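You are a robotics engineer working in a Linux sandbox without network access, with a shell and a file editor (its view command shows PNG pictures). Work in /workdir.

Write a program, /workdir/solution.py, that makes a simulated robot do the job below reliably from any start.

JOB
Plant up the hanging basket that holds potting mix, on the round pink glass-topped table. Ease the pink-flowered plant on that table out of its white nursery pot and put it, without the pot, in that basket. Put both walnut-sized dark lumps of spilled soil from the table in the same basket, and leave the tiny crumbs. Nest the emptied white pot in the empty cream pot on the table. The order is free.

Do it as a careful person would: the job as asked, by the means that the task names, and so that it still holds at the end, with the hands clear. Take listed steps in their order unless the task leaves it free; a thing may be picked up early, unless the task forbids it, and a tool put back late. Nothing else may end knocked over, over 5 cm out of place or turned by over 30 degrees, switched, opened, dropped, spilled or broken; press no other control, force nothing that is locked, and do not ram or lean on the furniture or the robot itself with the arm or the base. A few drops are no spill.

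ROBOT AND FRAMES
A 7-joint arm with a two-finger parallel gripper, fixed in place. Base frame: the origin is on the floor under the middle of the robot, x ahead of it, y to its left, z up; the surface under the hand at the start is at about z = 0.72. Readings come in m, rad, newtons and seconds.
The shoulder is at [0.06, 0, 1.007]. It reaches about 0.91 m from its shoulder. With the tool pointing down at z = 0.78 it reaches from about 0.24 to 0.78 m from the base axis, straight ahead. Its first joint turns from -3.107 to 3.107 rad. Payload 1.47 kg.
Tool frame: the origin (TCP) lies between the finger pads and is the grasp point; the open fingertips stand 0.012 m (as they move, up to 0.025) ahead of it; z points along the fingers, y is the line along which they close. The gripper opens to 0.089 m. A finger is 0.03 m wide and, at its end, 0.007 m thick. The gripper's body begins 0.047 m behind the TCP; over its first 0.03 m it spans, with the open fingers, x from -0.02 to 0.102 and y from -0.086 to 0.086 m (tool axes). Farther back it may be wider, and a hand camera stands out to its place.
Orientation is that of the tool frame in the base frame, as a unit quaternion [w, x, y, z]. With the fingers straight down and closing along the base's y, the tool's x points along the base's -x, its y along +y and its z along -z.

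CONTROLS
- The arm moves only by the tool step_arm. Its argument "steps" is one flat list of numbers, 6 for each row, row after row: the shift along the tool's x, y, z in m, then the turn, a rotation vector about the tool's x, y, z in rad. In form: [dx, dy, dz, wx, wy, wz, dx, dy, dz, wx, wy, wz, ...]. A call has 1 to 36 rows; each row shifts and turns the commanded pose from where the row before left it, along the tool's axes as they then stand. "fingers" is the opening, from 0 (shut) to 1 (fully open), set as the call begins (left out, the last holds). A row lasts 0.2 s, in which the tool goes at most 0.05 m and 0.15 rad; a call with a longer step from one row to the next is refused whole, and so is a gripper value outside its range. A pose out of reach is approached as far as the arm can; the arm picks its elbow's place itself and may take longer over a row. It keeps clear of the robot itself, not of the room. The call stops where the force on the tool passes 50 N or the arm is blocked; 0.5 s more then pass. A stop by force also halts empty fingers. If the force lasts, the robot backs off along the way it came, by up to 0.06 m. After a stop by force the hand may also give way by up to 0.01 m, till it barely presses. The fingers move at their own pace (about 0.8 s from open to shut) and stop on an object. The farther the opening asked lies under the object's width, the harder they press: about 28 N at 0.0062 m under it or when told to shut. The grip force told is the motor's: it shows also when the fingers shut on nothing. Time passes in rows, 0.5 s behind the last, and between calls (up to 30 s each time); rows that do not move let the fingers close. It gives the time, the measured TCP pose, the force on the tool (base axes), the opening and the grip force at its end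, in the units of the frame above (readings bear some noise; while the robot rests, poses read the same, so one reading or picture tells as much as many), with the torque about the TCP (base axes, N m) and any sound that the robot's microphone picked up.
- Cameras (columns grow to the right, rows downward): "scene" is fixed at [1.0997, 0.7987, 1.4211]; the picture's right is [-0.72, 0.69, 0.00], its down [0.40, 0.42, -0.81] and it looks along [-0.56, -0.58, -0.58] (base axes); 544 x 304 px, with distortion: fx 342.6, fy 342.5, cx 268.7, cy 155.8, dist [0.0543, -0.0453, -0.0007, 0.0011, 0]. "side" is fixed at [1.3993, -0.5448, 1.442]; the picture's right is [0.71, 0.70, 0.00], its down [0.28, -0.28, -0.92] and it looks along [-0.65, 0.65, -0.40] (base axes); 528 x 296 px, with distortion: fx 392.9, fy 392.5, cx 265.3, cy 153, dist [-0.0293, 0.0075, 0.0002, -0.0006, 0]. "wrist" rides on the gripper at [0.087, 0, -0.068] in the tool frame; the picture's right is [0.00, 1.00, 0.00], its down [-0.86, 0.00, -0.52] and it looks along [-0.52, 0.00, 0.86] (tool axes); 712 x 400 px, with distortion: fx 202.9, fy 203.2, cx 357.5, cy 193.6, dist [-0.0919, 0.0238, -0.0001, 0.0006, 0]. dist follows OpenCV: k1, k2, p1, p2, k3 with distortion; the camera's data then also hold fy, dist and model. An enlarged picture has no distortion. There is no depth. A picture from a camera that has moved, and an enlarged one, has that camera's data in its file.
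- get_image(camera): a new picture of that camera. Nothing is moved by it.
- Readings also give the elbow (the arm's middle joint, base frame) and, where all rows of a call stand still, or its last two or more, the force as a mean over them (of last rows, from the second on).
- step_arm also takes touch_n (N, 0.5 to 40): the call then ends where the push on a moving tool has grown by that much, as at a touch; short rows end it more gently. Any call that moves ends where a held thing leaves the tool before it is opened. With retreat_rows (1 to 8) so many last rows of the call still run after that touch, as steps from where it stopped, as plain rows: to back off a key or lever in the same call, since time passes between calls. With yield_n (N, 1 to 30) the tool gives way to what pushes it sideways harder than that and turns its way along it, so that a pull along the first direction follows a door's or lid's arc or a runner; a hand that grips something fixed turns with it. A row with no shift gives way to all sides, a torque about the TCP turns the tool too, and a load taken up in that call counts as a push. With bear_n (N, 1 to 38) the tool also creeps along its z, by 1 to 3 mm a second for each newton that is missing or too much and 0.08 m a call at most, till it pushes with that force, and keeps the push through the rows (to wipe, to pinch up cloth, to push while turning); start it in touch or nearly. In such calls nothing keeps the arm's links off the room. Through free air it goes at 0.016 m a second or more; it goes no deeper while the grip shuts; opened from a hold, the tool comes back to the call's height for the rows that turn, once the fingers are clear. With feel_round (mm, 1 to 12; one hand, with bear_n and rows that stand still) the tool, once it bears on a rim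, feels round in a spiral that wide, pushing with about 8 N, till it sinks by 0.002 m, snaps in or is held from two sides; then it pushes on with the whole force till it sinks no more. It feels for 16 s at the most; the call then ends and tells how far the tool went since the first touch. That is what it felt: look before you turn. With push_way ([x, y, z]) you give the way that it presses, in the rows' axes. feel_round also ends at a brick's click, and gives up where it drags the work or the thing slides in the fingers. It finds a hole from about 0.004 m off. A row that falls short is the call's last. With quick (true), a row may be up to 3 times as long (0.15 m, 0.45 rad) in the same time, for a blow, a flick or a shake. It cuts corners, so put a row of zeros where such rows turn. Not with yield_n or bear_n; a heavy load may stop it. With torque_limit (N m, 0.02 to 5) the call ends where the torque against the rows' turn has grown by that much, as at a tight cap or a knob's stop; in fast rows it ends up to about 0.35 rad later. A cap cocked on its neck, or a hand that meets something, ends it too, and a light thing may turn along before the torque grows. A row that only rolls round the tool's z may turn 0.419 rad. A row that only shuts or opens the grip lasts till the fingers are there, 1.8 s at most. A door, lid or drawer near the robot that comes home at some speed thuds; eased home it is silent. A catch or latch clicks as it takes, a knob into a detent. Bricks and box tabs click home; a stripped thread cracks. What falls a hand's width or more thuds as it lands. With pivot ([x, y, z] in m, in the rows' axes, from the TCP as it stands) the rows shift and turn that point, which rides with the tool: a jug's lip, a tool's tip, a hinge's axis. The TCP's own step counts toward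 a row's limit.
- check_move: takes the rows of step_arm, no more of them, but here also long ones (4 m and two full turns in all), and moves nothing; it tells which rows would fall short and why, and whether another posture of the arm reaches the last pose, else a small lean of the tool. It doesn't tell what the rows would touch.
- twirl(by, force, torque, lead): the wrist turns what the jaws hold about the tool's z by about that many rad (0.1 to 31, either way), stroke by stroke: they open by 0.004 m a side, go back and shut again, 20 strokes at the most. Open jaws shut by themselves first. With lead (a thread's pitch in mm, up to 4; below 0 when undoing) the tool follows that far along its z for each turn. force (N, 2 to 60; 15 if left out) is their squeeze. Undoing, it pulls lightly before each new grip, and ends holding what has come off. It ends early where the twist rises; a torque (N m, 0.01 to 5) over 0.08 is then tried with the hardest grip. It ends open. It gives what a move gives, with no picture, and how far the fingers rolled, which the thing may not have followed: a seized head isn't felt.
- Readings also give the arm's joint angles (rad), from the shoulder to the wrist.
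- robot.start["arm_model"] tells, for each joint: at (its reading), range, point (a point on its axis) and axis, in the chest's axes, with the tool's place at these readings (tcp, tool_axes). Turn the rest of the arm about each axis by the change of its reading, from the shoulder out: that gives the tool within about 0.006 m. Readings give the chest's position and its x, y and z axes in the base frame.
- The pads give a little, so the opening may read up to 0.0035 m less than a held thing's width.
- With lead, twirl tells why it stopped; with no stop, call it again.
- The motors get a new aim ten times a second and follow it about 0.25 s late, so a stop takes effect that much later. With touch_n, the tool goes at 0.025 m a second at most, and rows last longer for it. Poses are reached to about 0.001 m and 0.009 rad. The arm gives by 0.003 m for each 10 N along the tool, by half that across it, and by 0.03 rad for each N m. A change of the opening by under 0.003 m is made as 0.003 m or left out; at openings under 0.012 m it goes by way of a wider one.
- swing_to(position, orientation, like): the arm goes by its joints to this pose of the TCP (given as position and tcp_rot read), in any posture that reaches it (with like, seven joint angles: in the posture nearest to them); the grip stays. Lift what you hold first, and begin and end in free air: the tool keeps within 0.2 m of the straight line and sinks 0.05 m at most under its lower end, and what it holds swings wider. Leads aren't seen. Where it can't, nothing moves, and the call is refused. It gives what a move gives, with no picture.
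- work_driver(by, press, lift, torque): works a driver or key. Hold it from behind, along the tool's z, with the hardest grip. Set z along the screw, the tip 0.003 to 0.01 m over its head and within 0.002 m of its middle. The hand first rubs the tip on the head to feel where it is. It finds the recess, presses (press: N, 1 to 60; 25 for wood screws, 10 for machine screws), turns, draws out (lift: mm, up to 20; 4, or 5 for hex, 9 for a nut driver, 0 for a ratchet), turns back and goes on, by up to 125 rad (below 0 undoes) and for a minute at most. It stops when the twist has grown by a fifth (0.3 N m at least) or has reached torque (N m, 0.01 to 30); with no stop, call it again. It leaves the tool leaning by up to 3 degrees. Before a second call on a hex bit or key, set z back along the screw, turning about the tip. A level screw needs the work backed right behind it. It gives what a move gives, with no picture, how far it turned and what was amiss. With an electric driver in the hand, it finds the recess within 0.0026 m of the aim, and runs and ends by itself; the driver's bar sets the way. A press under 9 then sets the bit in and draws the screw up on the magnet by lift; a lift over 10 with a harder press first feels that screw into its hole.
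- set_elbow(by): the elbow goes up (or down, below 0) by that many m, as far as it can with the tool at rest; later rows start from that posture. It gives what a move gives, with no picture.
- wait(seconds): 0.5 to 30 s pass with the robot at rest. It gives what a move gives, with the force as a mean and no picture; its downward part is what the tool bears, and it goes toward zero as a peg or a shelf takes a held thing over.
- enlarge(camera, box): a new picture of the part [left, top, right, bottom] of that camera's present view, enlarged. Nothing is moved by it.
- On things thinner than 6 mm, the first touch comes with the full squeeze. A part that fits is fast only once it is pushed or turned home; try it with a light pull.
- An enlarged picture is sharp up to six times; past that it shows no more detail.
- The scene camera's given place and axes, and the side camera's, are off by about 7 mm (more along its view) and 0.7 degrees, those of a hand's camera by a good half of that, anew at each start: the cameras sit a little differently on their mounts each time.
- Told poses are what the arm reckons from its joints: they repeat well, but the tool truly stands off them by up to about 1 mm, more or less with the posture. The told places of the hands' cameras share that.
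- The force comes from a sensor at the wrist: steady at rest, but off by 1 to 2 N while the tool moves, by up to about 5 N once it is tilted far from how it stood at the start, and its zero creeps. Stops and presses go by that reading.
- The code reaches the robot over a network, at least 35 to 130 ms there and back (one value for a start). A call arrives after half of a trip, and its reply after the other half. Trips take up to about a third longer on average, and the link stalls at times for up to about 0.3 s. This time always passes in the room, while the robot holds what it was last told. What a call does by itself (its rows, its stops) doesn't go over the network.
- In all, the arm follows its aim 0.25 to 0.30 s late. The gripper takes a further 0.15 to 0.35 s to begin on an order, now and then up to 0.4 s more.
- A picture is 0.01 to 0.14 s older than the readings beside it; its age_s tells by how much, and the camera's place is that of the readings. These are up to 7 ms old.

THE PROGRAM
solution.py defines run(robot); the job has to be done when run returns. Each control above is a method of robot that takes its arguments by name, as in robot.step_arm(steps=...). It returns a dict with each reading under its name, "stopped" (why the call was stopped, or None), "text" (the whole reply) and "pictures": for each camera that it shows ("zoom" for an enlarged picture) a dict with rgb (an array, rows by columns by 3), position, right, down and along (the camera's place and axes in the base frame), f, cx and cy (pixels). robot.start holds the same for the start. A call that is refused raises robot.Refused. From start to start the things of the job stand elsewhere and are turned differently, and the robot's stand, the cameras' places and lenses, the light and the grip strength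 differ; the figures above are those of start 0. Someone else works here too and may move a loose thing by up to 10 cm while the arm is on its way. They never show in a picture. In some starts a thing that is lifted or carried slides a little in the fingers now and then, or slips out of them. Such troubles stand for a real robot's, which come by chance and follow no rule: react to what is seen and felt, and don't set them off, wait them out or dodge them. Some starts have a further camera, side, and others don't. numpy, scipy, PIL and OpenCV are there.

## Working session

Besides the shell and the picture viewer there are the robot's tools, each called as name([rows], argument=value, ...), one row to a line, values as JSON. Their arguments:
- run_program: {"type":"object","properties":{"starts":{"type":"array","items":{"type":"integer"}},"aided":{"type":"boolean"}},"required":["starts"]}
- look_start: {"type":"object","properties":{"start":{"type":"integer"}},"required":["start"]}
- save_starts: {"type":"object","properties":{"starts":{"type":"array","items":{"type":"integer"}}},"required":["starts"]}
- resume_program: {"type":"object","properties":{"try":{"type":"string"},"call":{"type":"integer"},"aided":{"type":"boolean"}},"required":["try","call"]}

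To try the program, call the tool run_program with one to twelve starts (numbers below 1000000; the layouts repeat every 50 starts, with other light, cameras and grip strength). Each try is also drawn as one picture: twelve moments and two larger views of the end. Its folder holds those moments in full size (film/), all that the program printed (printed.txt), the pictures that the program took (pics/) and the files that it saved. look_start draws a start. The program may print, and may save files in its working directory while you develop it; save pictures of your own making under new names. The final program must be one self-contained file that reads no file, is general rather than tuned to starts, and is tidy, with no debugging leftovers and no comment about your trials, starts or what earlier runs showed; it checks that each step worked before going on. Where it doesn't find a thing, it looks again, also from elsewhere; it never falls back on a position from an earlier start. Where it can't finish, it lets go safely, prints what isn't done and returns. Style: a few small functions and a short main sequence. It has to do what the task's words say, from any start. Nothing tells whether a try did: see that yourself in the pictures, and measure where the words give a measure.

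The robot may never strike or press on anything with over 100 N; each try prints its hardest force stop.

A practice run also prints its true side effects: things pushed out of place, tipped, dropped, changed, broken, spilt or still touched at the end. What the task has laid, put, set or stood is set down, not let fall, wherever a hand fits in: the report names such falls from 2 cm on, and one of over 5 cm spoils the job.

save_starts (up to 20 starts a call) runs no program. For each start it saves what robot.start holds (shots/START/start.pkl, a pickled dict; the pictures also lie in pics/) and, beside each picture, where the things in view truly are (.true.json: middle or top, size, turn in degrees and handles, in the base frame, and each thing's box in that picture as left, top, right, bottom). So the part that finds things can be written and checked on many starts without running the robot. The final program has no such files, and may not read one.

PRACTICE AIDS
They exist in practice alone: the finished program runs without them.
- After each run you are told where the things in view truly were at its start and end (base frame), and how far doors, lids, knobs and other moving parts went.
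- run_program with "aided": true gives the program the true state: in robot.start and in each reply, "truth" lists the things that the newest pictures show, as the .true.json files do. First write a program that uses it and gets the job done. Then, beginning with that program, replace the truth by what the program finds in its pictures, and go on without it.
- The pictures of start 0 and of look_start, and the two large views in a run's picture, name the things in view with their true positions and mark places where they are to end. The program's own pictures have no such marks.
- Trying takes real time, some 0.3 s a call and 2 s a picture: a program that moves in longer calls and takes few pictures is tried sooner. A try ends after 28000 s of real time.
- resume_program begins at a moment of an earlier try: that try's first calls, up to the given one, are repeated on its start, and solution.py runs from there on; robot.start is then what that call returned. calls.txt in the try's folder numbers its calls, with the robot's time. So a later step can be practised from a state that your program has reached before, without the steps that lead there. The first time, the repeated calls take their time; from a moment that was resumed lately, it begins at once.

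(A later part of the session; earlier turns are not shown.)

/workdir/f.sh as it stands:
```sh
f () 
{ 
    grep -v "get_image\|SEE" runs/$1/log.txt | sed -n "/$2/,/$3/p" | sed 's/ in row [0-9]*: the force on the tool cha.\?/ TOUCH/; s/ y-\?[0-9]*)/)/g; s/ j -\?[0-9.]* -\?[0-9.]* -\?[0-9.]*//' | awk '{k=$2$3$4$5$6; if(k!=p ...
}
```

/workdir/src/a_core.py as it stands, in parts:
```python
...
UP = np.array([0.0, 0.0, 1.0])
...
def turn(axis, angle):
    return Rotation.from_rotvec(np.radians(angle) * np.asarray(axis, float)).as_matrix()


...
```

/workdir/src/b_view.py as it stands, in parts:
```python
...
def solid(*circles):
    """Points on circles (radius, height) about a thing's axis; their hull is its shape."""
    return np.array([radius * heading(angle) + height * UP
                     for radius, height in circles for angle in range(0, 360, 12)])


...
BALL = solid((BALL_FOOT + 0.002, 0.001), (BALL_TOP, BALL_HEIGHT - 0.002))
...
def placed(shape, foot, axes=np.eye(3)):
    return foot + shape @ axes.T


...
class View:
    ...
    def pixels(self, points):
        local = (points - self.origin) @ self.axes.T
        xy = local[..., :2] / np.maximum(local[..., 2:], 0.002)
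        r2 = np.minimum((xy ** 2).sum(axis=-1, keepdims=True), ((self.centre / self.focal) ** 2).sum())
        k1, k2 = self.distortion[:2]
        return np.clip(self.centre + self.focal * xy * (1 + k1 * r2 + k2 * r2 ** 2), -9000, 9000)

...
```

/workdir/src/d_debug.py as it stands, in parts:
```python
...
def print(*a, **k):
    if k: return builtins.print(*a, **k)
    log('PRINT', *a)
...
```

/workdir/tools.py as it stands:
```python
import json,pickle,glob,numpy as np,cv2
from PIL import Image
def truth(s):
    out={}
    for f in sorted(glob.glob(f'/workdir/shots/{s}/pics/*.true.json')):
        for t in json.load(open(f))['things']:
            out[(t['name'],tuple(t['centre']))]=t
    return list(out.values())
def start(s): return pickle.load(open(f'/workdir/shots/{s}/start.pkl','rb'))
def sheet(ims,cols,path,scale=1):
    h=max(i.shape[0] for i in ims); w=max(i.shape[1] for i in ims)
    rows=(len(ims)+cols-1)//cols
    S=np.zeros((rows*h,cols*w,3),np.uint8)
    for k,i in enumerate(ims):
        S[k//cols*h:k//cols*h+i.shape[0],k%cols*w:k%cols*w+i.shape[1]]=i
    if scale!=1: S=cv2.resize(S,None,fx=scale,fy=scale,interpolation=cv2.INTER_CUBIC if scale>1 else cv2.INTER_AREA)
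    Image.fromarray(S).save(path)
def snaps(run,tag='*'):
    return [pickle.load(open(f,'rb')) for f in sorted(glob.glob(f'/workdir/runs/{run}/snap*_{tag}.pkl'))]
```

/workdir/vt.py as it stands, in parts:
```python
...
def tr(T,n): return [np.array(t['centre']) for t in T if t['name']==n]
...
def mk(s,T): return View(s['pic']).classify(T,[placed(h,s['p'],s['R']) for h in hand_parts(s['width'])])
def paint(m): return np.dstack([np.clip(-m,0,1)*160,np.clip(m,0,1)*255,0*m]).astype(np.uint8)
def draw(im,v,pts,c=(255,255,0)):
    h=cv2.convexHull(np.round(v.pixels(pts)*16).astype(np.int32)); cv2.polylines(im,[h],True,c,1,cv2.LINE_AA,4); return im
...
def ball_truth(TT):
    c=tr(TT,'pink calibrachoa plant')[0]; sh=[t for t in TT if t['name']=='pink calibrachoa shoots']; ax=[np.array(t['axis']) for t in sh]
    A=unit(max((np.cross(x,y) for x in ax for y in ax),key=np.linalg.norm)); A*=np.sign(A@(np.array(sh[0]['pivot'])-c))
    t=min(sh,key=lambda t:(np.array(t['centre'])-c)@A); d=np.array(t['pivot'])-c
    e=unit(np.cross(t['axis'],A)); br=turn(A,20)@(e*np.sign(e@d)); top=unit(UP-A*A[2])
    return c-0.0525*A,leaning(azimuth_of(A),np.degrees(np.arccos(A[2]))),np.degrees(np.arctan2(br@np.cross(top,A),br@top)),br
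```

```bash
cd /workdir; cat > /tmp/a.py <<'E'
from vt import *
S=snaps('090_start16')
ims=[]
for k in (24,25):
    s=S[k]; v=mk(s,s['table']); im=s['pic']['rgb'].copy()
    for c in tr(s['truth'],'soil clod'):
        x,y=v.pixels(c); cv2.circle(im,(int(x),int(y)),16,(255,255,0),1)
    ims+= [im, paint(v.maps['clod'])]
sheet(ims,2,'v/a.png')
E
PYTHONPATH=. python3 /tmp/a.py; sed -n '/^170/,/^200/p' runs/090_start16/log.txt | cut -c1-150 | head -40
```

```text
170 (555 527 832) F-1,-0,1 w35.6/0 j 0.8 0.2 1.5  cl41(561 522 805 t84 y175)
171 (554 527 930) F-0,1,0 w35.6/0 j 0.8 0.2 1.4  cl41(559 514 804 t58 y-135)
172 (479 455 1071) F-0,0,0 w35.6/0 j 0.8 0.2 1.4  cl41(558 502 798 t43 y-123)
173 (596 196 1070) F0,-0,0 w35.6/0 j 0.3 0.0 1.5 
174 (596 198 1070) F-0,0,0 w88.8/0 j 0.3 0.0 1.6 
175 (596 198 1070) F0,0,0 w88.8/0 j 0.3 0.0 1.6 
177 (440 448 1070) F0,0,0 w88.8/0 j 0.8 0.0 -1.4 
178 (440 448 1071) F-0,0,0 w88.8/0 j 0.8 0.0 -1.4 
179 (440 448 1071) F-0,0,0 w88.8/0 j 0.8 0.0 -1.4 
SEE clods ok (1 -2)
PHASE grasp_clod
181 (481 53 1071) F-0,0,0 w88.8/0 j 0.1 0.0 -2.0 
182 (482 51 1070) F-0,0,0 w88.8/0 j 0.1 -0.0 -2.0 
183 (482 51 1070) F-0,0,0 w88.8/0 j 0.1 -0.0 -2.0 
SEE cl49 47x52 a49
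186 (444 32 1070) F-0,0,0 w88.8/0 j -0.2 -0.1 1.0 
187 (444 34 903) F-0,0,0 w61.9/0 j -0.2 -0.1 0.8 
188 (428 121 795) F-0,0,0 w61.9/0 j -0.1 0.1 0.7 
189 (428 121 796) F-0,0,1 w61.9/0 j -0.1 0.1 0.7 
PRINT gather_clod: the lump is no longer there
PHASE stand_clear
191 (444 31 903) F-1,0,-0 w61.9/0 j -0.2 -0.1 0.8 
192 (444 32 1070) F-0,1,0 w61.9/0 j -0.2 -0.1 1.0 
193 (596 196 1070) F-0,0,0 w61.9/0 j 0.3 0.0 1.5 
194 (595 198 1070) F-1,0,0 w88.8/0 j 0.4 0.0 1.5 
195 (595 198 1070) F-1,0,0 w88.8/0 j 0.4 0.0 1.5 
197 (439 448 1070) F-0,0,0 w88.8/0 j 0.8 0.1 -1.4 
198 (441 448 1070) F-0,-0,0 w88.8/0 j 0.8 0.1 -1.4 
199 (441 448 1070) F-0,0,-0 w88.8/0 j 0.8 0.1 -1.4 
SEE clods ok (1 -2)
PHASE grasp_clod
201 (481 54 1070) F-0,0,0 w88.8/0 j 0.1 -0.0 -2.0 
202 (481 52 1070) F-0,0,0 w88.8/0 j 0.1 -0.0 -2.0 
203 (481 52 1070) F-0,1,0 w88.8/0 j 0.1 -0.0 -2.0 
SEE cl49 47x52 a47
206 (466 38 1070) F-0,0,0 w88.8/0 j -0.1 -0.1 0.9 
207 (466 39 903) F-1,0,1 w61.9/0 j -0.2 0.0 0.7 
208 (435 123 795) F-1,1,0 w61.9/0 j -0.1 0.1 0.6 
209 (435 123 796) F-0,0,0 w61.9/0 j -0.1 0.1 0.6 
PRINT gather_clod: the lump is no longer thereTraceback (most recent call last):
  File "/tmp/a.py", line 1, in <module>
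    from vt import *
  File "/workdir/vt.py", line 1, in <module>
    from tools import *
  File "/workdir/tools.py", line 1, in <module>
    import json,pickle,glob,numpy as np,cv2
ModuleNotFoundError: No module named 'cv2'
```

View /workdir/v/a.png

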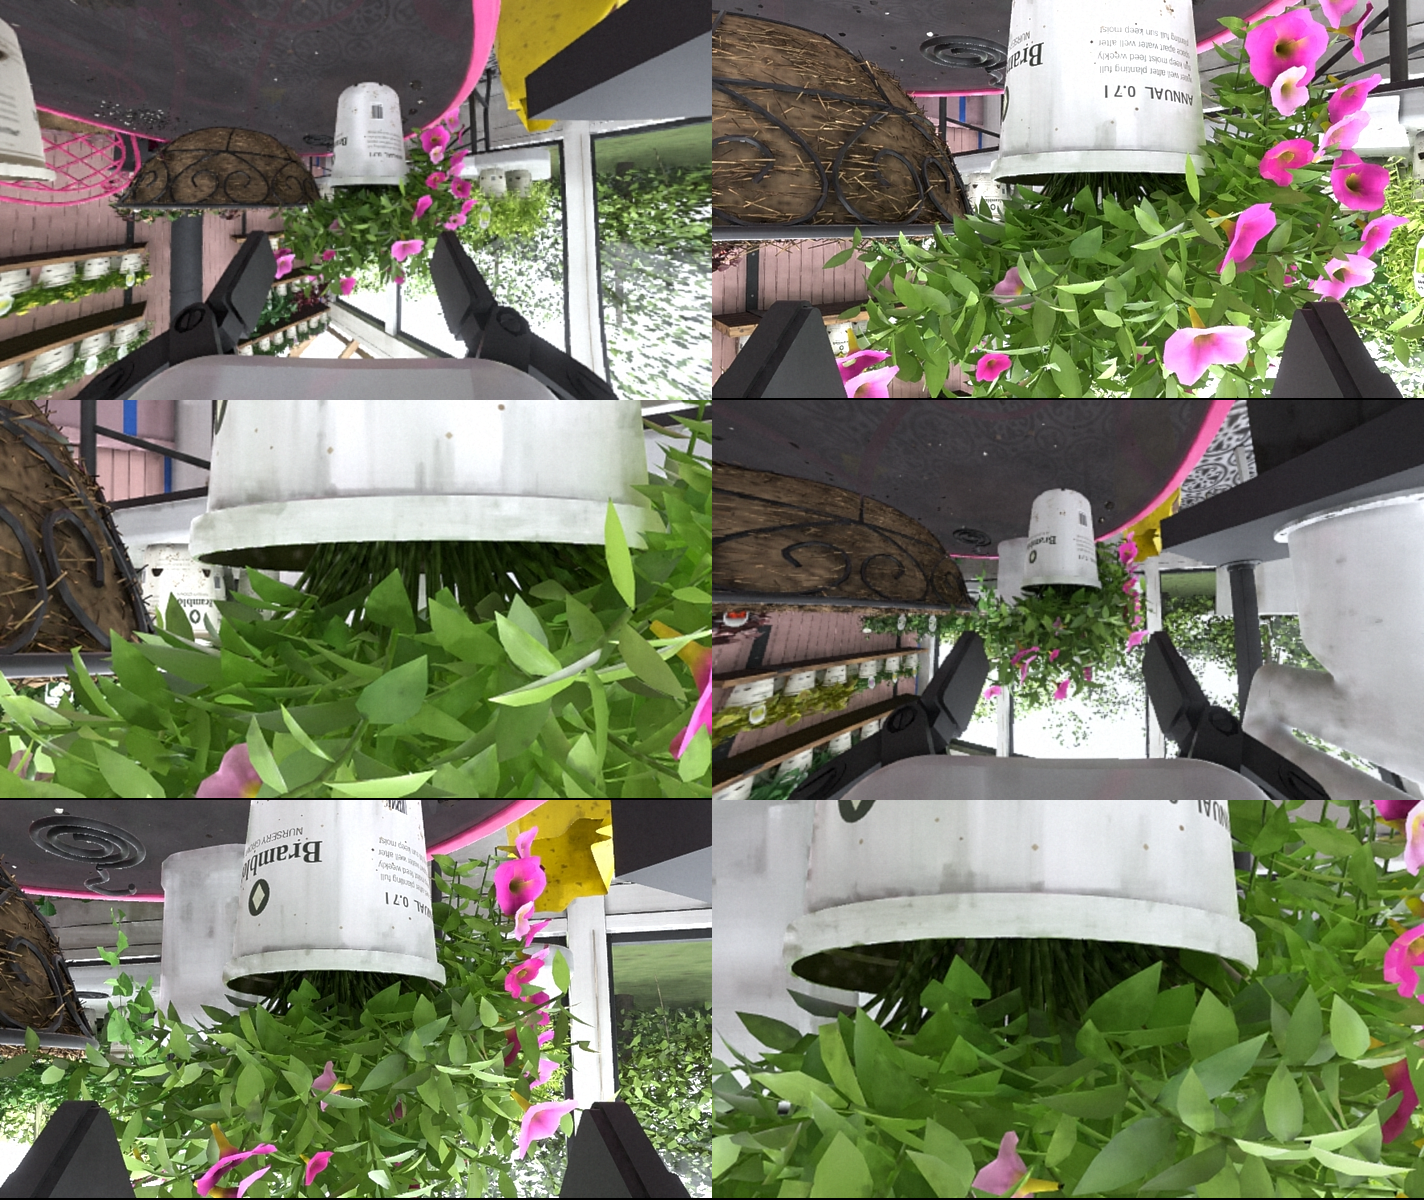

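```bash
cd /workdir; cp /tmp/a.py ta.py; python3 ta.py
```

```text
(no output)
```

View /workdir/v/a.png

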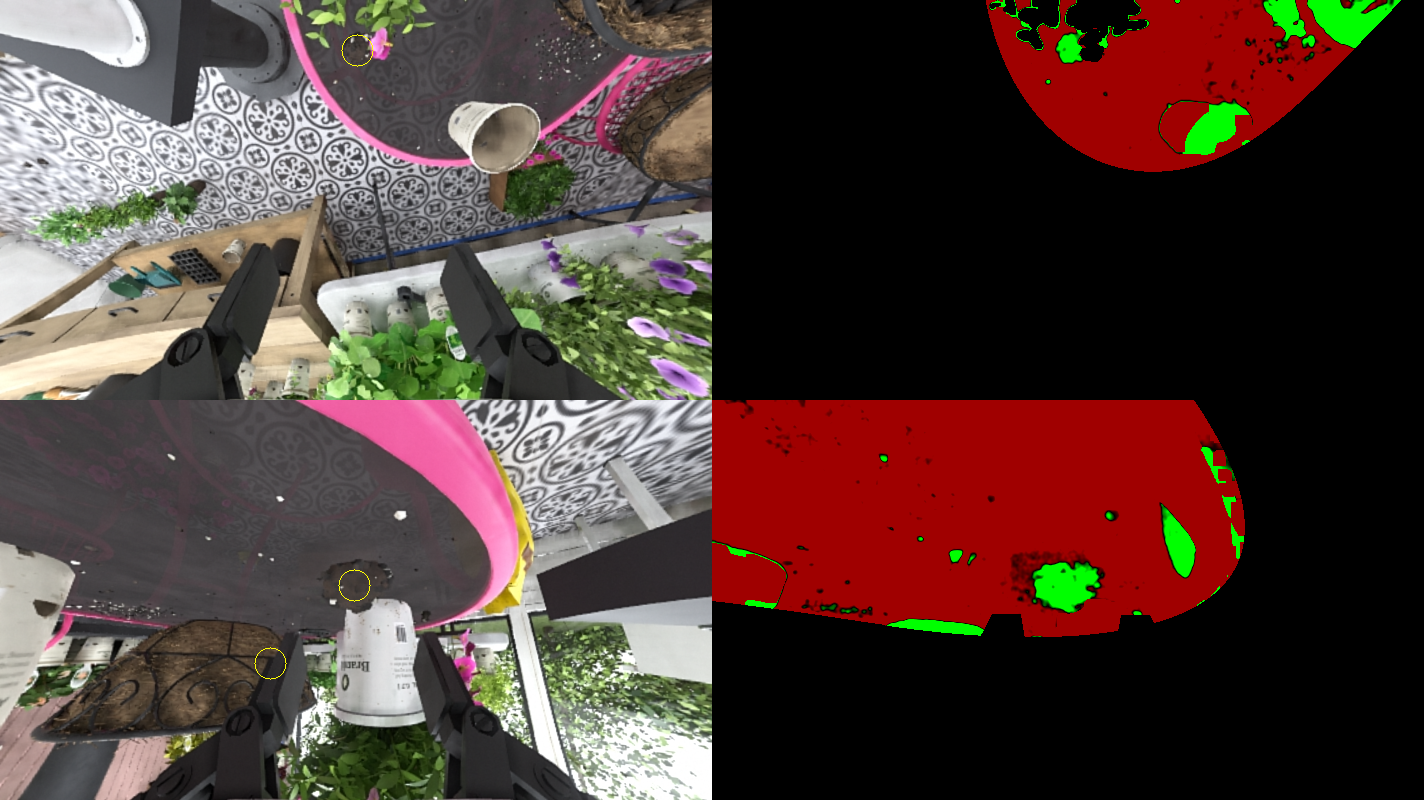

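```bash
cd /workdir; . f.sh; for s in 17 18 19; do echo == $s; grep -v "get_image\|SEE" runs/090_start$s/log.txt | tac | sed '/PHASE grasp_ball/q' | tac | sed 's/ in row [0-9]*: the force on the tool cha.\?/ TOUCH/; s/ j -\?[0-9.]* -\?[0-9.]* -\?[0-9.]*//' | cut -c1-130 | head -36; done
```

```text
== 17
PHASE grasp_ball
197 (358 38 1070) F-0,1,-1 w88.7/0 
198 (358 38 860) F-0,1,-0 w88.7/0 
199 (358 38 860) F-1,0,-1 w88.7/0 
201 (373 58 799) F-1,0,-0 w88.7/0  cl49(566 428 797 t93 y25)
202 (415 116 782) F-1,0,-1 w88.7/0  pl(411 120 770 t69 y-43) sh[-26]
203 (415 116 782) F-2,1,-1 w80.2/2  pl(415 119 769 t70 y-43) sh[-24, -14]
204 (415 116 783) F-1,0,-0 w80.2/15  sh[-24, -14]
205 (415 116 783) F-1,-0,0 w80.2/15  sh[-24, -14]
PHASE bed_in
206 (416 116 878) F-1,0,-4 w80.2/14  pl(417 121 878 t44 y-50) bk(647 413 798 t0 y-33) cl49(569 423 797 t93 y29) cl41(566 398 815 t
207 (416 117 969) F-1,1,-4 w80.2/15  pl(415 122 968 t45 y-29)
208 (661 490 970) F-1,1,-4 w80.2/15  pl(660 496 969 t45 y-29)
209 (666 498 913) F-1,0,-4 w80.2/14  pl(665 504 912 t52 y-28)
210 (666 498 914) F-1,1,-4 w80.2/15 
211 (666 499 863) F-0,1,-3 w80.2/15 TOUCHpl(666 505 861 t51 y-28)
212 (666 499 863) F-1,1,-3 w80.2/15 
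213 (666 499 860) F0,1,-2 w80.2/15 TOUCH pl(666 505 858 t50 y-28)
214 (666 499 860) F-0,1,-2 w80.2/15 
215 (666 498 855) F-0,0,-1 w80.2/15  pl(665 504 853 t47 y-29)
216 (666 498 851) F1,1,0 w80.2/15  pl(666 505 849 t45 y-29)
217 (666 496 847) F2,0,2 w80.2/14  pl(665 503 844 t42 y-30) sh[-12]
218 (665 496 846) F2,-1,2 w80.2/15  sh[-12]
219 (663 494 846) F2,-0,2 w80.2/15  cl41(565 398 814 t18 y177)
220 (664 492 845) F1,-1,1 w80.2/15  pl(663 499 843 t38 y-30) cl41(565 397 815 t22 y176)
221 (663 492 845) F-0,0,0 w88.7/0  pl(667 497 843 t37 y-27)
222 (653 454 848) F-0,2,-0 w88.7/0 
223 (643 414 870) F-0,1,-1 w88.7/0  pl(670 495 842 t36 y-25)
224 (638 395 914) F-1,1,-2 w88.7/0  cl41(566 397 814 t25 y177)
225 (630 366 976) F-1,1,-0 w88.7/0 
226 (622 338 1095) F-0,1,-1 w88.7/0 
227 (596 284 1071) F-0,1,-0 w88.7/0 
228 (596 284 1070) F-0,1,0 w88.7/0 
229 (596 284 1070) F-0,1,-0 w88.7/0 
231 (502 428 1071) F-0,0,-0 w88.7/0 
232 (502 428 1070) F-0,1,-1 w88.7/0 
== 18
PHASE grasp_ball
203 (403 23 1070) F-0,1,0 w88.9/0  sh[-16]
204 (403 24 837) F-0,0,-0 w88.9/0  sh[-16]
205 (403 24 837) F-0,0,0 w88.9/0  sh[-16]
207 (390 66 790) F-1,0,0 w88.9/0  sh[-16]
208 (421 130 782) F-1,-1,-0 w88.9/0  sh[-26, -18]
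209 (422 130 783) F-2,0,3 w85.4/18  sh[-25, -18]
PHASE bed_in
210 (420 126 874) F-4,-5,-10 w84.6/17  pl(414 121 854 t52 y-24) bk(646 420 801 t3 y-36) cl49(574 420 816 t37 y162) cl41(567 447 80
211 (419 129 972) F-0,1,-4 w84.6/17  pl(414 125 952 t49 y-28) bk(650 419 798 t0 y-33) cl49(578 413 811 t30 y167) cl41(570 440 799 
212 (661 486 967) F-0,1,-4 w84.6/16  pl(655 482 947 t51 y-30)
213 (662 495 914) F-0,1,-3 w84.6/17  pl(656 488 895 t59 y-28)
214 (662 495 914) F-0,1,-3 w84.6/17 
215 (663 495 881) F0,1,-1 w84.6/16 TOUCHpl(659 496 855 t43 y-30) sh[-13, -12]
216 (663 495 881) F0,1,-2 w84.6/17  sh[-13, -12]
217 (663 496 878) F0,1,-1 w84.6/16 TOUCH sh[-15, -12]
218 (663 496 877) F1,1,-1 w84.6/17  pl(659 497 852 t43 y-30) sh[-15, -12]
219 (662 495 874) F1,0,0 w84.6/16  pl(658 497 848 t42 y-30) sh[-17, -12]
220 (664 495 869) F2,0,4 w84.6/17  pl(660 497 844 t42 y-31) sh[-21, -13, -12]
221 (662 494 866) F2,-0,5 w84.6/16  pl(659 497 840 t41 y-30) sh[-23, -15, -12]
222 (662 493 859) F3,-1,7 w83.9/20  pl(661 497 835 t38 y-30) cl49(577 413 812 t37 y163) sh[-23, -17, -13]
223 (661 492 855) F3,-1,9 w83.9/20  pl(660 496 832 t36 y-30) sh[-25, -18, -13]
224 (660 489 853) F3,-0,9 w83.9/21  cl41(567 439 800 t42 y120) sh[-25, -18, -13]
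225 (661 489 855) F-1,0,-0 w88.9/0  pl(660 494 838 t33 y-32) cl49(576 413 813 t34 y165) sh[-11]
226 (646 450 846) F1,2,0 w88.9/0 
227 (640 412 878) F-0,1,-1 w88.9/0 
228 (634 393 923) F-0,1,-0 w88.9/0 
229 (627 363 983) F0,1,-0 w88.9/0 
230 (619 335 1104) F-0,1,-0 w88.9/0 
231 (596 282 1069) F0,0,1 w88.9/0 
232 (597 283 1071) F0,0,0 w88.9/0 
233 (597 283 1071) F0,0,0 w88.9/0 
235 (502 428 1070) F0,1,0 w88.9/0 
236 (502 428 1070) F0,1,0 w88.9/0 
237 (502 428 1070) F0,1,0 w88.9/0 
END tilt 31 [0.16 0.48 0.86]
== 19
PHASE grasp_ball
212 (358 77 1070) F-0,0,0 w88.8/0  sh[-14]
213 (357 77 859) F-0,1,0 w88.8/0  sh[-14]
214 (357 77 859) F-1,0,0 w88.8/0  sh[-14]
216 (374 97 799) F-1,0,0 w88.8/0  sh[-14]
217 (417 152 782) F-3,-1,-1 w88.8/1  pl(404 149 769 t69 y-50) sh[-26, -14]
218 (418 152 783) F0,1,0 w83.2/16  pl(408 146 769 t69 y-51) sh[-25, -15]
PHASE bed_in
219 (417 152 878) F-1,1,-3 w83.2/16  pl(412 148 867 t35 y-54) bk(644 429 798 t0 y-42) cl49(563 438 814 t41 y-20) cl41(585 461 799 
220 (418 154 968) F-1,0,-3 w83.2/16  pl(415 147 958 t36 y-30) sh[-12]
221 (666 486 969) F-1,0,-3 w83.2/16  pl(663 480 957 t36 y-30) sh[-12]
222 (667 495 914) F-1,0,-3 w83.2/16  pl(664 488 903 t44 y-29) sh[-12]
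223 (668 495 914) F-1,0,-3 w83.2/17  sh[-12]
224 (668 495 868) F0,0,-1 w83.2/16 TOUCHpl(665 489 856 t41 y-30) sh[-14]
225 (668 496 869) F-0,-0,-2 w83.2/16  sh[-14]
226 (668 495 866) F-0,0,-1 w83.2/16 TOUCH pl(665 489 853 t40 y-30) sh[-14]
227 (668 495 866) F-1,0,-1 w83.2/16  sh[-14]
228 (666 496 861) F-0,-0,0 w83.2/16  pl(663 490 848 t39 y-30) sh[-14, -14, -12]
229 (668 496 857) F1,-0,2 w83.2/16  pl(664 491 843 t38 y-30) sh[-17, -15, -14]
230 (667 494 853) F1,-1,5 w83.2/16  pl(664 489 839 t36 y-30) sh[-18, -16, -15]
231 (667 493 849) F0,-1,6 w82.8/16  pl(664 489 835 t35 y-31) sh[-21, -17, -15]
232 (666 492 846) F0,-1,6 w82.8/16  pl(662 488 832 t33 y-31) cl41(583 459 798 t33 y152) sh[-19, -17, -15]
233 (665 489 846) F-0,-1,6 w82.8/16  pl(661 485 832 t31 y-30) sh[-15, -15, -15]
234 (665 489 848) F-0,-0,1 w88.8/0  pl(662 486 836 t31 y-31) sh[-14, -11]
235 (654 450 845) F0,2,1 w88.8/0  pl(664 482 835 t28 y-29)
236 (644 412 870) F0,1,1 w88.8/0 
237 (637 393 917) F-1,0,0 w88.8/0 
238 (632 364 976) F-1,0,1 w88.8/0 
239 (622 335 1097) F-1,0,1 w88.8/0 
240 (598 281 1070) F-1,0,1 w88.8/0 
241 (597 281 1071) F-1,0,0 w88.8/0  pl(667 482 835 t28 y-28)
242 (597 281 1071) F-0,0,0 w88.8/0 
244 (504 426 1070) F-0,0,0 w88.8/0 
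245 (504 426 1070) F-1,0,0 w88.8/0 
246 (504 426 1070) F-1,0,0 w88.8/0 
END tilt 28 [0.23 0.42 0.88]
```

View /workdir/runs/090_start19/film.png

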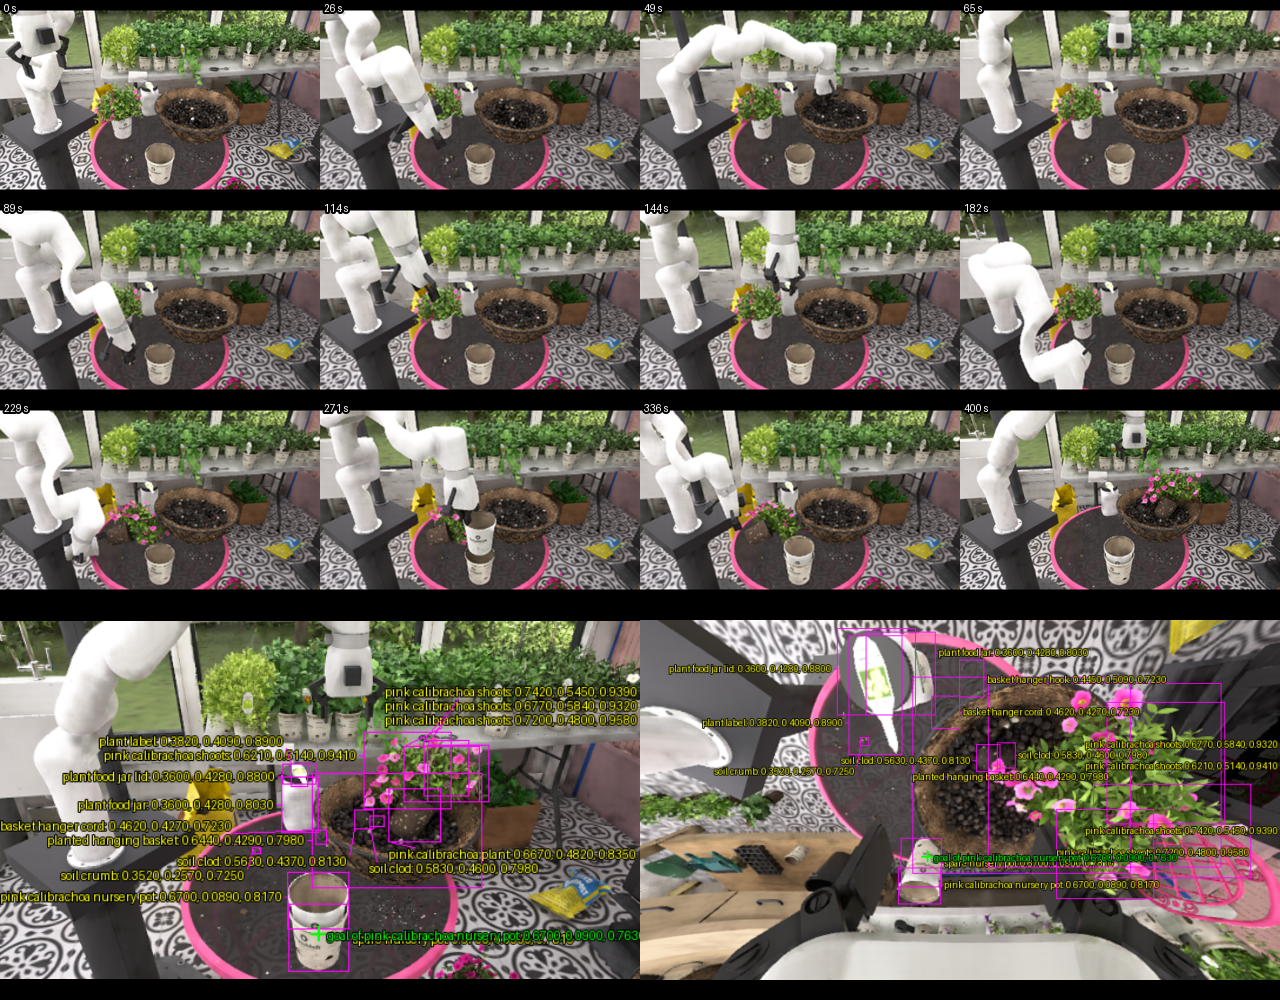

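```bash
cd /workdir; grep -n "def bed_in" -A22 src_ctx8/c_task.py; grep -n "def grasp_ball" -A26 src_ctx7/c_task.py; ls runs | tail -42 | paste -sd' '; for d in runs/082_*; do echo $d; grep -A3 "PHASE bed_in" $d/log.txt | cut -c1-140; tail -1 $d/log.txt; done
```

```text
326:def bed_in(job):
327-    """Right the plant, carry it over the basket, and work its root ball into the mix."""
328-    arm, axis = job.arm, job.plant[1][:, 2]
329-    grasp = side_grasp(-0.004, GH, DIP, 0)
330-    spot = job.basket + OFF * heading(job.lane)
331-
332-    def pose(place, z, lean, twist=0):
333-        return held(at_height(place, z), leaning(job.lane + twist, lean), grasp)
334-
335-    start, R, hinge = arm.p, arm.R, unit(np.cross(axis, UP))
336-    arm.follow([(start + 0.1 * s * UP, turn(hinge, s * LYING) @ R) for s in np.linspace(0, 0.95, 16)[1:]])
337-    arm.go(*pose(arm.p, 0.905, 4), step=0.02)
338-    arm.go(*pose(spot, 0.905, 4), step=0.025)
339-    arm.go(*pose(spot, 0.85, 12), step=0.012, sweep=0.06)
340-    arm.rest()
341-    load = arm.force[2]
342-    for _ in range(2):
343-        arm.lower(pose(spot, 0.795, 12)[0][2], 3)
344-        arm.rest()
345-    z = arm.p[2] - pose(spot, 0, 12)[0][2]
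346-    for lean in (12, 12, 11, 10, 8, 6):
347-        if z > 0.786 and arm.force[2] - load < 10:
348-            z -= 0.005
064_start1 064_start3 064_start4 064_start5 065_start4 066_start5 067_start5 068_start4 069_start4 070_start4 071_start5 071_start6 072_start5 072_start6 072_start7 073_start5 074_start5 075_start5 076_start5 077_start5 078_start5 079_start5 080_start5 081_start5 082_start8 082_start9 083_start9 084_start9 085_start10 085_start11 085_start12 085_start13 086_start12 087_start12 088_start13 089_start13 090_start14 090_start15 090_start16 090_start17 090_start18 090_start19
runs/082_start8
PHASE bed_in
173 (426 153 793) F-5,-8,-7 w84.2/18 j 1.7 -1.6 -3.0  pl(410 145 777 t63 y-57) bk(644 421 798 t0 y-37) cl49(561 428 818 t62 y179) cl41(562 4
PRINT plant_up: the arm fell short
PHASE stand_clear
END tilt 69 [0.76 0.55 0.36]
runs/082_start9
PHASE bed_in
167 (414 204 877) F-0,1,-4 w83.2/17 j 0.1 -0.2 0.5  pl(411 200 866 t34 y-44)
168 (413 204 968) F0,1,-3 w83.2/16 j 0.1 -0.2 0.7  pl(411 200 958 t35 y-48)
169 (657 565 968) F0,1,-4 w83.2/16 j 0.6 0.1 1.2  pl(655 561 958 t35 y-48) cl49(565 508 799 t40 y-27) cl41(565 464 815 t47 y-139)
END tilt 29 [0.27 0.4  0.88]
```

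```bash
cd /workdir; for d in runs/072_* runs/07[3-9]_* runs/08[01]_*; do echo $d; grep -B7 -A3 "PHASE \(bed_in\|right_plant\|plant_up\|lift\)" $d/log.txt | sed 's/ j -\?[0-9.]* -\?[0-9.]* -\?[0-9.]*//'| cut -c1-130; done | head -70; grep -n "^def" src_ctx7/c_task.py | paste -sd' '
```

```text
runs/072_start5
runs/072_start6
runs/072_start7
runs/073_start5
runs/074_start5
runs/075_start5
runs/076_start5
runs/077_start5
runs/078_start5
runs/079_start5
runs/080_start5
runs/081_start5
25:def move_clod(job, clod, number): 67:def held(place, axes, point, grasp): 73:def side_grasp(forward, up, dip, roll, azimuth=0): 77:def take_pot(job): 101:def pour(job): 125:def stand_pot(job): 145:def rim_pose(foot, side, flip, rise=0.0): 151:def carry_pot(job, name, target, depth): 185:def take_ball(job): 207:def plant(job, axes): 233:def attempt(step, *arguments): 242:def main(robot):grep: runs/075_start5/log.txt: No such file or directory
```

```bash
cd /workdir; cat src/p5.py; cat runs/081_start5/log.txt | cut -c1-140 | head -40
```

```text
def report(robot, arm, tag):
    for cam in ('side', 'scene', 'wrist'):
        robot.get_image(camera=cam); T = robot.last['truth']
        pl = [t for t in T if t['name'] == 'pink calibrachoa plant']; sh = [t for t in T if t['name'] == 'pink calibrachoa shoots']
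        if pl and len(sh) > 2: break
    c = np.array(pl[0]['centre']); ax = [np.array(t['axis']) for t in sh]
    A = unit(max((np.cross(x, y) for x in ax for y in ax), key=np.linalg.norm)); A *= np.sign(A @ (np.array(sh[0]['pivot']) - c))
    u = unit(at_height(arm.R[:, 2], 0)); v = np.cross(UP, u); f = c - 0.0525 * A
    log('SEQ', tag, 'foot %.0f %.0f z%.0f' % ((f - B) @ u * 1000, (f - B) @ v * 1000, f[2] * 1000), 'lean f%.0f l%.0f' % (np.degrees(np.arcsin(A @ u)), np.degrees(np.arcsin(A @ v))),
        'tcp z%.0f h%.0f dip %.0f' % (arm.p[2] * 1000, (arm.p - f) @ A * 1000, -np.degrees(np.arcsin(arm.R[2, 2]))), 'F', np.round(arm.force), 'w%.1f/%.0f' % (arm.width * 1000, arm.squeeze), 'sh', min(int(t['now']) for t in sh))
def probe(robot):
    global B
    arm = Arm(robot); B = np.array([0.643, 0.415, 0.72]); az = azimuth_of(arm.R[:, 2]); u = heading(az)
    report(robot, arm, 'start')
    grasp = side_grasp(-0.004, GH, DIP, 0); spot = B + 0.06 * u
    def pose(z, lean, twist=0): return held(at_height(spot, z), leaning(az + twist, lean), (0, 0), grasp)
    arm.go(*pose(0.85, 14), step=0.01, sweep=0.06); arm.rest(); f0 = arm.force[2]
    arm.go(*pose(0.78, 14), step=0.004, touch_n=3); report(robot, arm, 'touch')
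    z = arm.p[2] - pose(0, 14)[0][2]
    for k, lean in enumerate((14, 13, 12, 10, 8, 6, 5)):
        if z > 0.783 and arm.force[2] - f0 < 10: z -= 0.005
        arm.follow([pose(z, lean, 7), pose(z, lean, -7), pose(z, lean)], sweep=0.07); arm.rest()
        report(robot, arm, 'w%d' % k)
    start = arm.p; arm.grip(OPEN); arm.rest(1); report(robot, arm, 'open')
    for back, rise, dip in ((0.015, 0.003, 4), (0.04, 0.015, 9), (0.11, 0.07, 16), (0.16, 0.24, 30)):
        arm.go(start - back * u + rise * UP, tool(az, 90 - DIP - 5 - dip), step=0.007, sweep=0.05); report(robot, arm, 'exit')
START None 0.1 3 []
1 get_image pl(669 506 900 t4 y-60) bk(643 415 798 t0 y-35) cl49(570 437 799 t123 y-136) cl41(563 406 808 t39 y15) pot(670 91 818 t0 y175) c
SEQ start foot 91 -0 z848 lean f4 l-1 tcp z915 h67 dip 16 F [-0.  1. -2.] w82.0/16 sh -5
2 (662 485 913) F-0,1,-2 w82.0/15 j 0.6 -0.1 1.2  pl(663 492 897 t15 y-59)
3 (662 484 913) F-0,1,-2 w82.0/15 j 0.6 -0.1 1.2 
4 (662 483 870) F0,0,0 w82.0/16 j 0.6 -0.1 1.1 in row 13: the force on the tool cha pl(663 490 853 t16 y-59)
SEQ touch foot 63 1 z803 lean f16 l-1 tcp z870 h66 dip 27 F [0. 0. 0.] w82.0/16 sh -5
6 (661 484 866) F0,0,2 w82.0/15 j 0.6 -0.1 1.1  pl(663 491 849 t16 y-60)
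7 (661 484 866) F0,0,2 w82.0/16 j 0.6 -0.1 1.1 
SEQ w0 foot 64 3 z798 lean f16 l-1 tcp z866 h67 dip 27 F [0. 0. 2.] w82.0/16 sh -5
9 (662 483 861) F0,0,3 w82.0/16 j 0.6 -0.1 1.0  pl(664 490 844 t14 y-60)
10 (662 483 861) F-0,1,2 w82.0/16 j 0.6 -0.1 1.0 
SEQ w1 foot 65 1 z793 lean f15 l-1 tcp z861 h67 dip 26 F [-0.  1.  2.] w82.0/16 sh -5
12 (662 482 856) F1,0,4 w82.0/16 j 0.6 -0.0 1.0  pl(664 489 840 t14 y-59)
13 (662 482 857) F1,0,4 w82.0/15 j 0.6 -0.0 1.0 
SEQ w2 foot 64 0 z789 lean f14 l-2 tcp z857 h67 dip 25 F [1. 0. 4.] w82.0/15 sh -5
15 (661 480 853) F1,-0,6 w82.0/15 j 0.6 -0.0 0.9  pl(663 488 837 t12 y-60)
16 (661 480 853) F1,-0,6 w82.0/16 j 0.6 -0.0 0.9 
SEQ w3 foot 65 1 z786 lean f12 l-1 tcp z853 h66 dip 23 F [ 1. -0.  6.] w82.0/16 sh -5
18 (660 478 846) F1,1,7 w80.8/16 j 0.5 -0.0 0.9  cl41(563 405 809 t36 y15)
19 (660 478 846) F0,1,7 w80.8/16 j 0.5 -0.0 0.9 
SEQ w4 foot 65 -1 z784 lean f10 l-0 tcp z846 h60 dip 21 F [0. 1. 7.] w80.8/16 sh -3
21 (660 475 845) F0,0,6 w80.8/15 j 0.5 0.0 0.8  pl(663 484 836 t8 y-61)
22 (660 476 845) F-0,0,6 w80.8/15 j 0.5 0.0 0.8 
SEQ w5 foot 64 -1 z784 lean f8 l-0 tcp z845 h60 dip 19 F [-0.  0.  6.] w80.8/15 sh -2
24 (659 474 846) F-0,0,5 w80.8/16 j 0.5 0.1 0.8 
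25 (659 474 846) F-0,0,6 w80.8/16 j 0.5 0.1 0.8 
SEQ w6 foot 64 -0 z785 lean f7 l-0 tcp z846 h60 dip 18 F [-0.  0.  6.] w80.8/16 sh -2
27 (659 474 846) F-1,1,3 w88.8/0 j 0.5 0.1 0.8  pl(665 482 839 t8 y-65)
28 (659 474 846) F-1,1,3 w88.8/0 j 0.5 0.1 0.8 
SEQ open foot 65 -0 z787 lean f7 l-3 tcp z846 h58 dip 18 F [-1.  1.  3.] w88.8/0 sh 0
30 (654 460 844) F0,2,2 w88.8/0 j 0.5 0.0 0.9 
SEQ exit foot 64 -1 z787 lean f5 l-4 tcp z844 h56 dip 22 F [0. 2. 2.] w88.8/0 sh -1
32 (648 436 862) F0,1,1 w88.8/0 j 0.5 -0.0 1.0  pl(681 480 837 t21 y-70)
SEQ exit foot 65 -3 z788 lean f9 l-19 tcp z862 h61 dip 27 F [0. 1. 1.] w88.8/0 sh 0
34 (628 374 916) F2,8,0 w88.8/0 j 0.5 -0.1 1.1  pl(683 477 837 t23 y-70)
SEQ exit foot 64 -4 z789 lean f7 l-22 tcp z916 h101 dip 33 F [2. 8. 0.] w88.8/0 sh 0
36 (618 316 1087) F0,1,1 w88.8/0 j 0.6 -0.2 1.8 
SEQ exit foot 63 -3 z789 lean f7 l-22 tcp z1087 h253 dip 49 F [0. 1. 1.] w88.8/0 sh 0
```

```bash
cd /workdir; sed -n 185,232p src_ctx7/c_task.py; for d in runs/072_*; do echo $d; grep -A12 "PHASE take_ball" $d/log.txt | sed 's/ j -\?[0-9.]* -\?[0-9.]* -\?[0-9.]*//'| cut -c1-130; done
```

```text
def take_ball(job):
    arm = job.arm
    foot, axis, branch = job.sight.ball()
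    lean = 0 if abs(branch) > 85 else -np.sign(branch) * min(38, 85 - abs(branch))
    forward = -turn(-axis, lean) @ unit(UP - axis * axis[2])
    axes = np.column_stack([forward, np.cross(axis, forward), axis])

    def pose(forward, up):
        return held(foot, axes, (0, 0), side_grasp(forward, up, DIP, 0))

    arm.travel(*pose(-0.11, 0.01), fingers=1.0)
    job.sight.snap('ball')
    if np.linalg.norm(job.sight.ball()[0] - foot) > 0.005:
        raise Setback("the plant has moved")
    arm.go(*pose(-0.045, 0.012), step=0.015)
    job.sight.snap('ball2')
    arm.follow([pose(-0.005, 0.025), pose(-0.004, 0.045), pose(-0.004, GH + 0.008)], step=0.007)
    arm.close_until(14, 0.083, 0.06)
    job.sight.snap('ballheld')
    return axes


def plant(job, axes):
    arm = job.arm
    grasp = side_grasp(-0.004, GH, DIP, 0)
    p0, R0 = arm.p, arm.R
    hinge, tilt = unit(np.cross(axes[:, 2], UP)), np.degrees(np.arccos(axes[2, 2]))
    arm.follow([(p0 + 0.1 * s * UP, turn(hinge, s * tilt) @ R0) for s in np.linspace(0, 0.95, 16)[1:]])
    azimuth = job.lane
    u = heading(azimuth)
    spot = job.places["basket"] + OFF * u
    upright = leaning(azimuth, TH)
    arm.go(*held(at_height(arm.p, 0.905), upright, (0, 0), grasp), step=0.02)
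    arm.go(*held(at_height(spot, 0.905), upright, (0, 0), grasp), step=0.025)
    arm.go(*held(at_height(spot, 0.85), upright, (0, 0), grasp), step=0.012)
    job.sight.snap('ballover')
    for _ in range(2):
        arm.go(at_height(arm.p, 0.865), step=0.003, touch_n=PRESS)
        arm.rest()
    start = arm.p
    arm.grip(OPEN)
    for back, rise, dip in EXIT:
        arm.go(start - back * u + rise * UP, tool(azimuth, 90 - DIP - TH - dip), step=0.007, sweep=0.05)
    arm.rest(2)
    job.sight.snap('end')
    job.sight.ball()


runs/072_start5
runs/072_start6
runs/072_start7
```

```bash
cd /workdir; for d in runs/072_*; do echo $d; tail -26 $d/log.txt | grep -v get_image | sed 's/ j -\?[0-9.]* -\?[0-9.]* -\?[0-9.]*//'| cut -c1-120 | head -12; done
```

```text
runs/072_start5
BALL [0.397 0.101 0.77 ] [0.63 0.69 0.36] branch 27
152 (384 45 788) F0,1,0 w88.8/0 
155 (410 112 780) F-0,1,0 w88.8/0  pl(401 104 770 t70 y-44) sh[-19, -12]
156 (411 112 780) F-0,-0,1 w88.8/1 in row 1: the held thing left the to pl(399 107 769 t70 y-44) sh[-17, -12]
157 (410 112 780) F-1,-0,1 w83.6/2  sh[-16, -12]
158 (411 112 780) F0,1,1 w83.6/15  sh[-16, -12]
159 (411 112 780) F0,1,2 w83.6/16  sh[-16, -12]
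PHASE plant
162 (411 112 875) F-0,1,-2 w82.0/15  pl(410 122 861 t5 y-50)
163 (410 112 969) F-0,1,-2 w82.0/15  pl(412 122 954 t4 y-60)
164 (665 496 970) F-1,1,-2 w82.0/15  pl(668 505 955 t4 y-60)
165 (666 496 915) F-0,1,-2 w82.0/15  pl(669 506 900 t4 y-60)
runs/072_start6
PHASE ball
BALL [0.434 0.152 0.77 ] [0.58 0.73 0.37] branch 30
154 (443 54 834) F0,0,0 w88.7/0 
BALL [0.434 0.152 0.77 ] [0.58 0.73 0.37] branch 30
158 (425 95 788) F0,-0,0 w88.7/0 
161 (446 164 781) F-0,-0,-1 w88.7/0  pl(438 158 770 t69 y-41) sh[-17]
162 (446 164 781) F0,-0,0 w82.5/3 
163 (446 164 781) F0,-0,0 w82.5/18 
164 (446 164 781) F0,0,0 w82.5/17 
PHASE plant
167 (447 164 876) F-0,0,-4 w82.5/17  pl(446 173 863 t4 y-45) cl41(599 478 799 t74 y-58)
168 (446 167 969) F-0,1,-3 w82.0/17  pl(448 175 955 t10 y-58)
runs/072_start7
181 (382 181 780) F-0,-1,-0 w84.0/3  sh[-15]
182 (382 181 781) F-0,0,0 w83.6/16  sh[-15]
183 (382 181 781) F-0,0,0 w83.6/16  sh[-15]
PHASE plant
186 (382 181 876) F0,0,-3 w83.6/15  pl(381 181 858 t17 y-54) cl49(531 486 803 t7 y89) cl41(531 454 808 t68 y9)
187 (382 184 970) F0,0,-3 w83.6/15  pl(381 183 952 t20 y-55)
188 (626 536 968) F0,0,-3 w83.6/15  pl(625 535 951 t19 y-55)
189 (626 536 915) F-0,0,-3 w83.6/15  pl(625 535 898 t19 y-55)
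192 (626 536 872) F1,0,0 w83.6/15 in row 17: the force on the tool cha pl(626 534 856 t20 y-55)
193 (627 536 872) F1,-0,-0 w83.6/15 
194 (627 536 867) F2,-0,3 w83.6/15  pl(626 534 851 t20 y-55)
195 (627 536 867) F1,-0,3 w83.6/15 
```

```bash
cd /workdir; cat > ta.py <<'E'
from vt import *
ims=[]
for run in ('090_start17','090_start18','090_start19'):
    S=snaps(run,'see_ball')[:2]
    for s in S:
        v=mk(s,s['table']); im=s['pic']['rgb'].copy()
        f,ax,b,br=ball_truth(s['truth'])
        draw(im,v,placed(BALL,f,ax))
        side=turn(UP,-b)@[-0.1,0,0]
        draw(im,v,placed(side+solid((0.018,0.06),(0.018,0.095)),f,ax),(0,255,255))
        x,y=v.pixels(f+0.1*ax[:,2]).astype(int); x0=np.clip(x-120,0,712-240); y0=np.clip(y-100,0,200)
        ims.append(cv2.resize(im[y0:y0+200,x0:x0+240],None,fx=2,fy=2,interpolation=cv2.INTER_CUBIC)); print(run,round(b))
sheet(ims,3,'v/a.png')
E
python3 ta.py
```

```text
090_start17 32
090_start17 32
090_start18 24
090_start18 24
090_start19 22
090_start19 22
```

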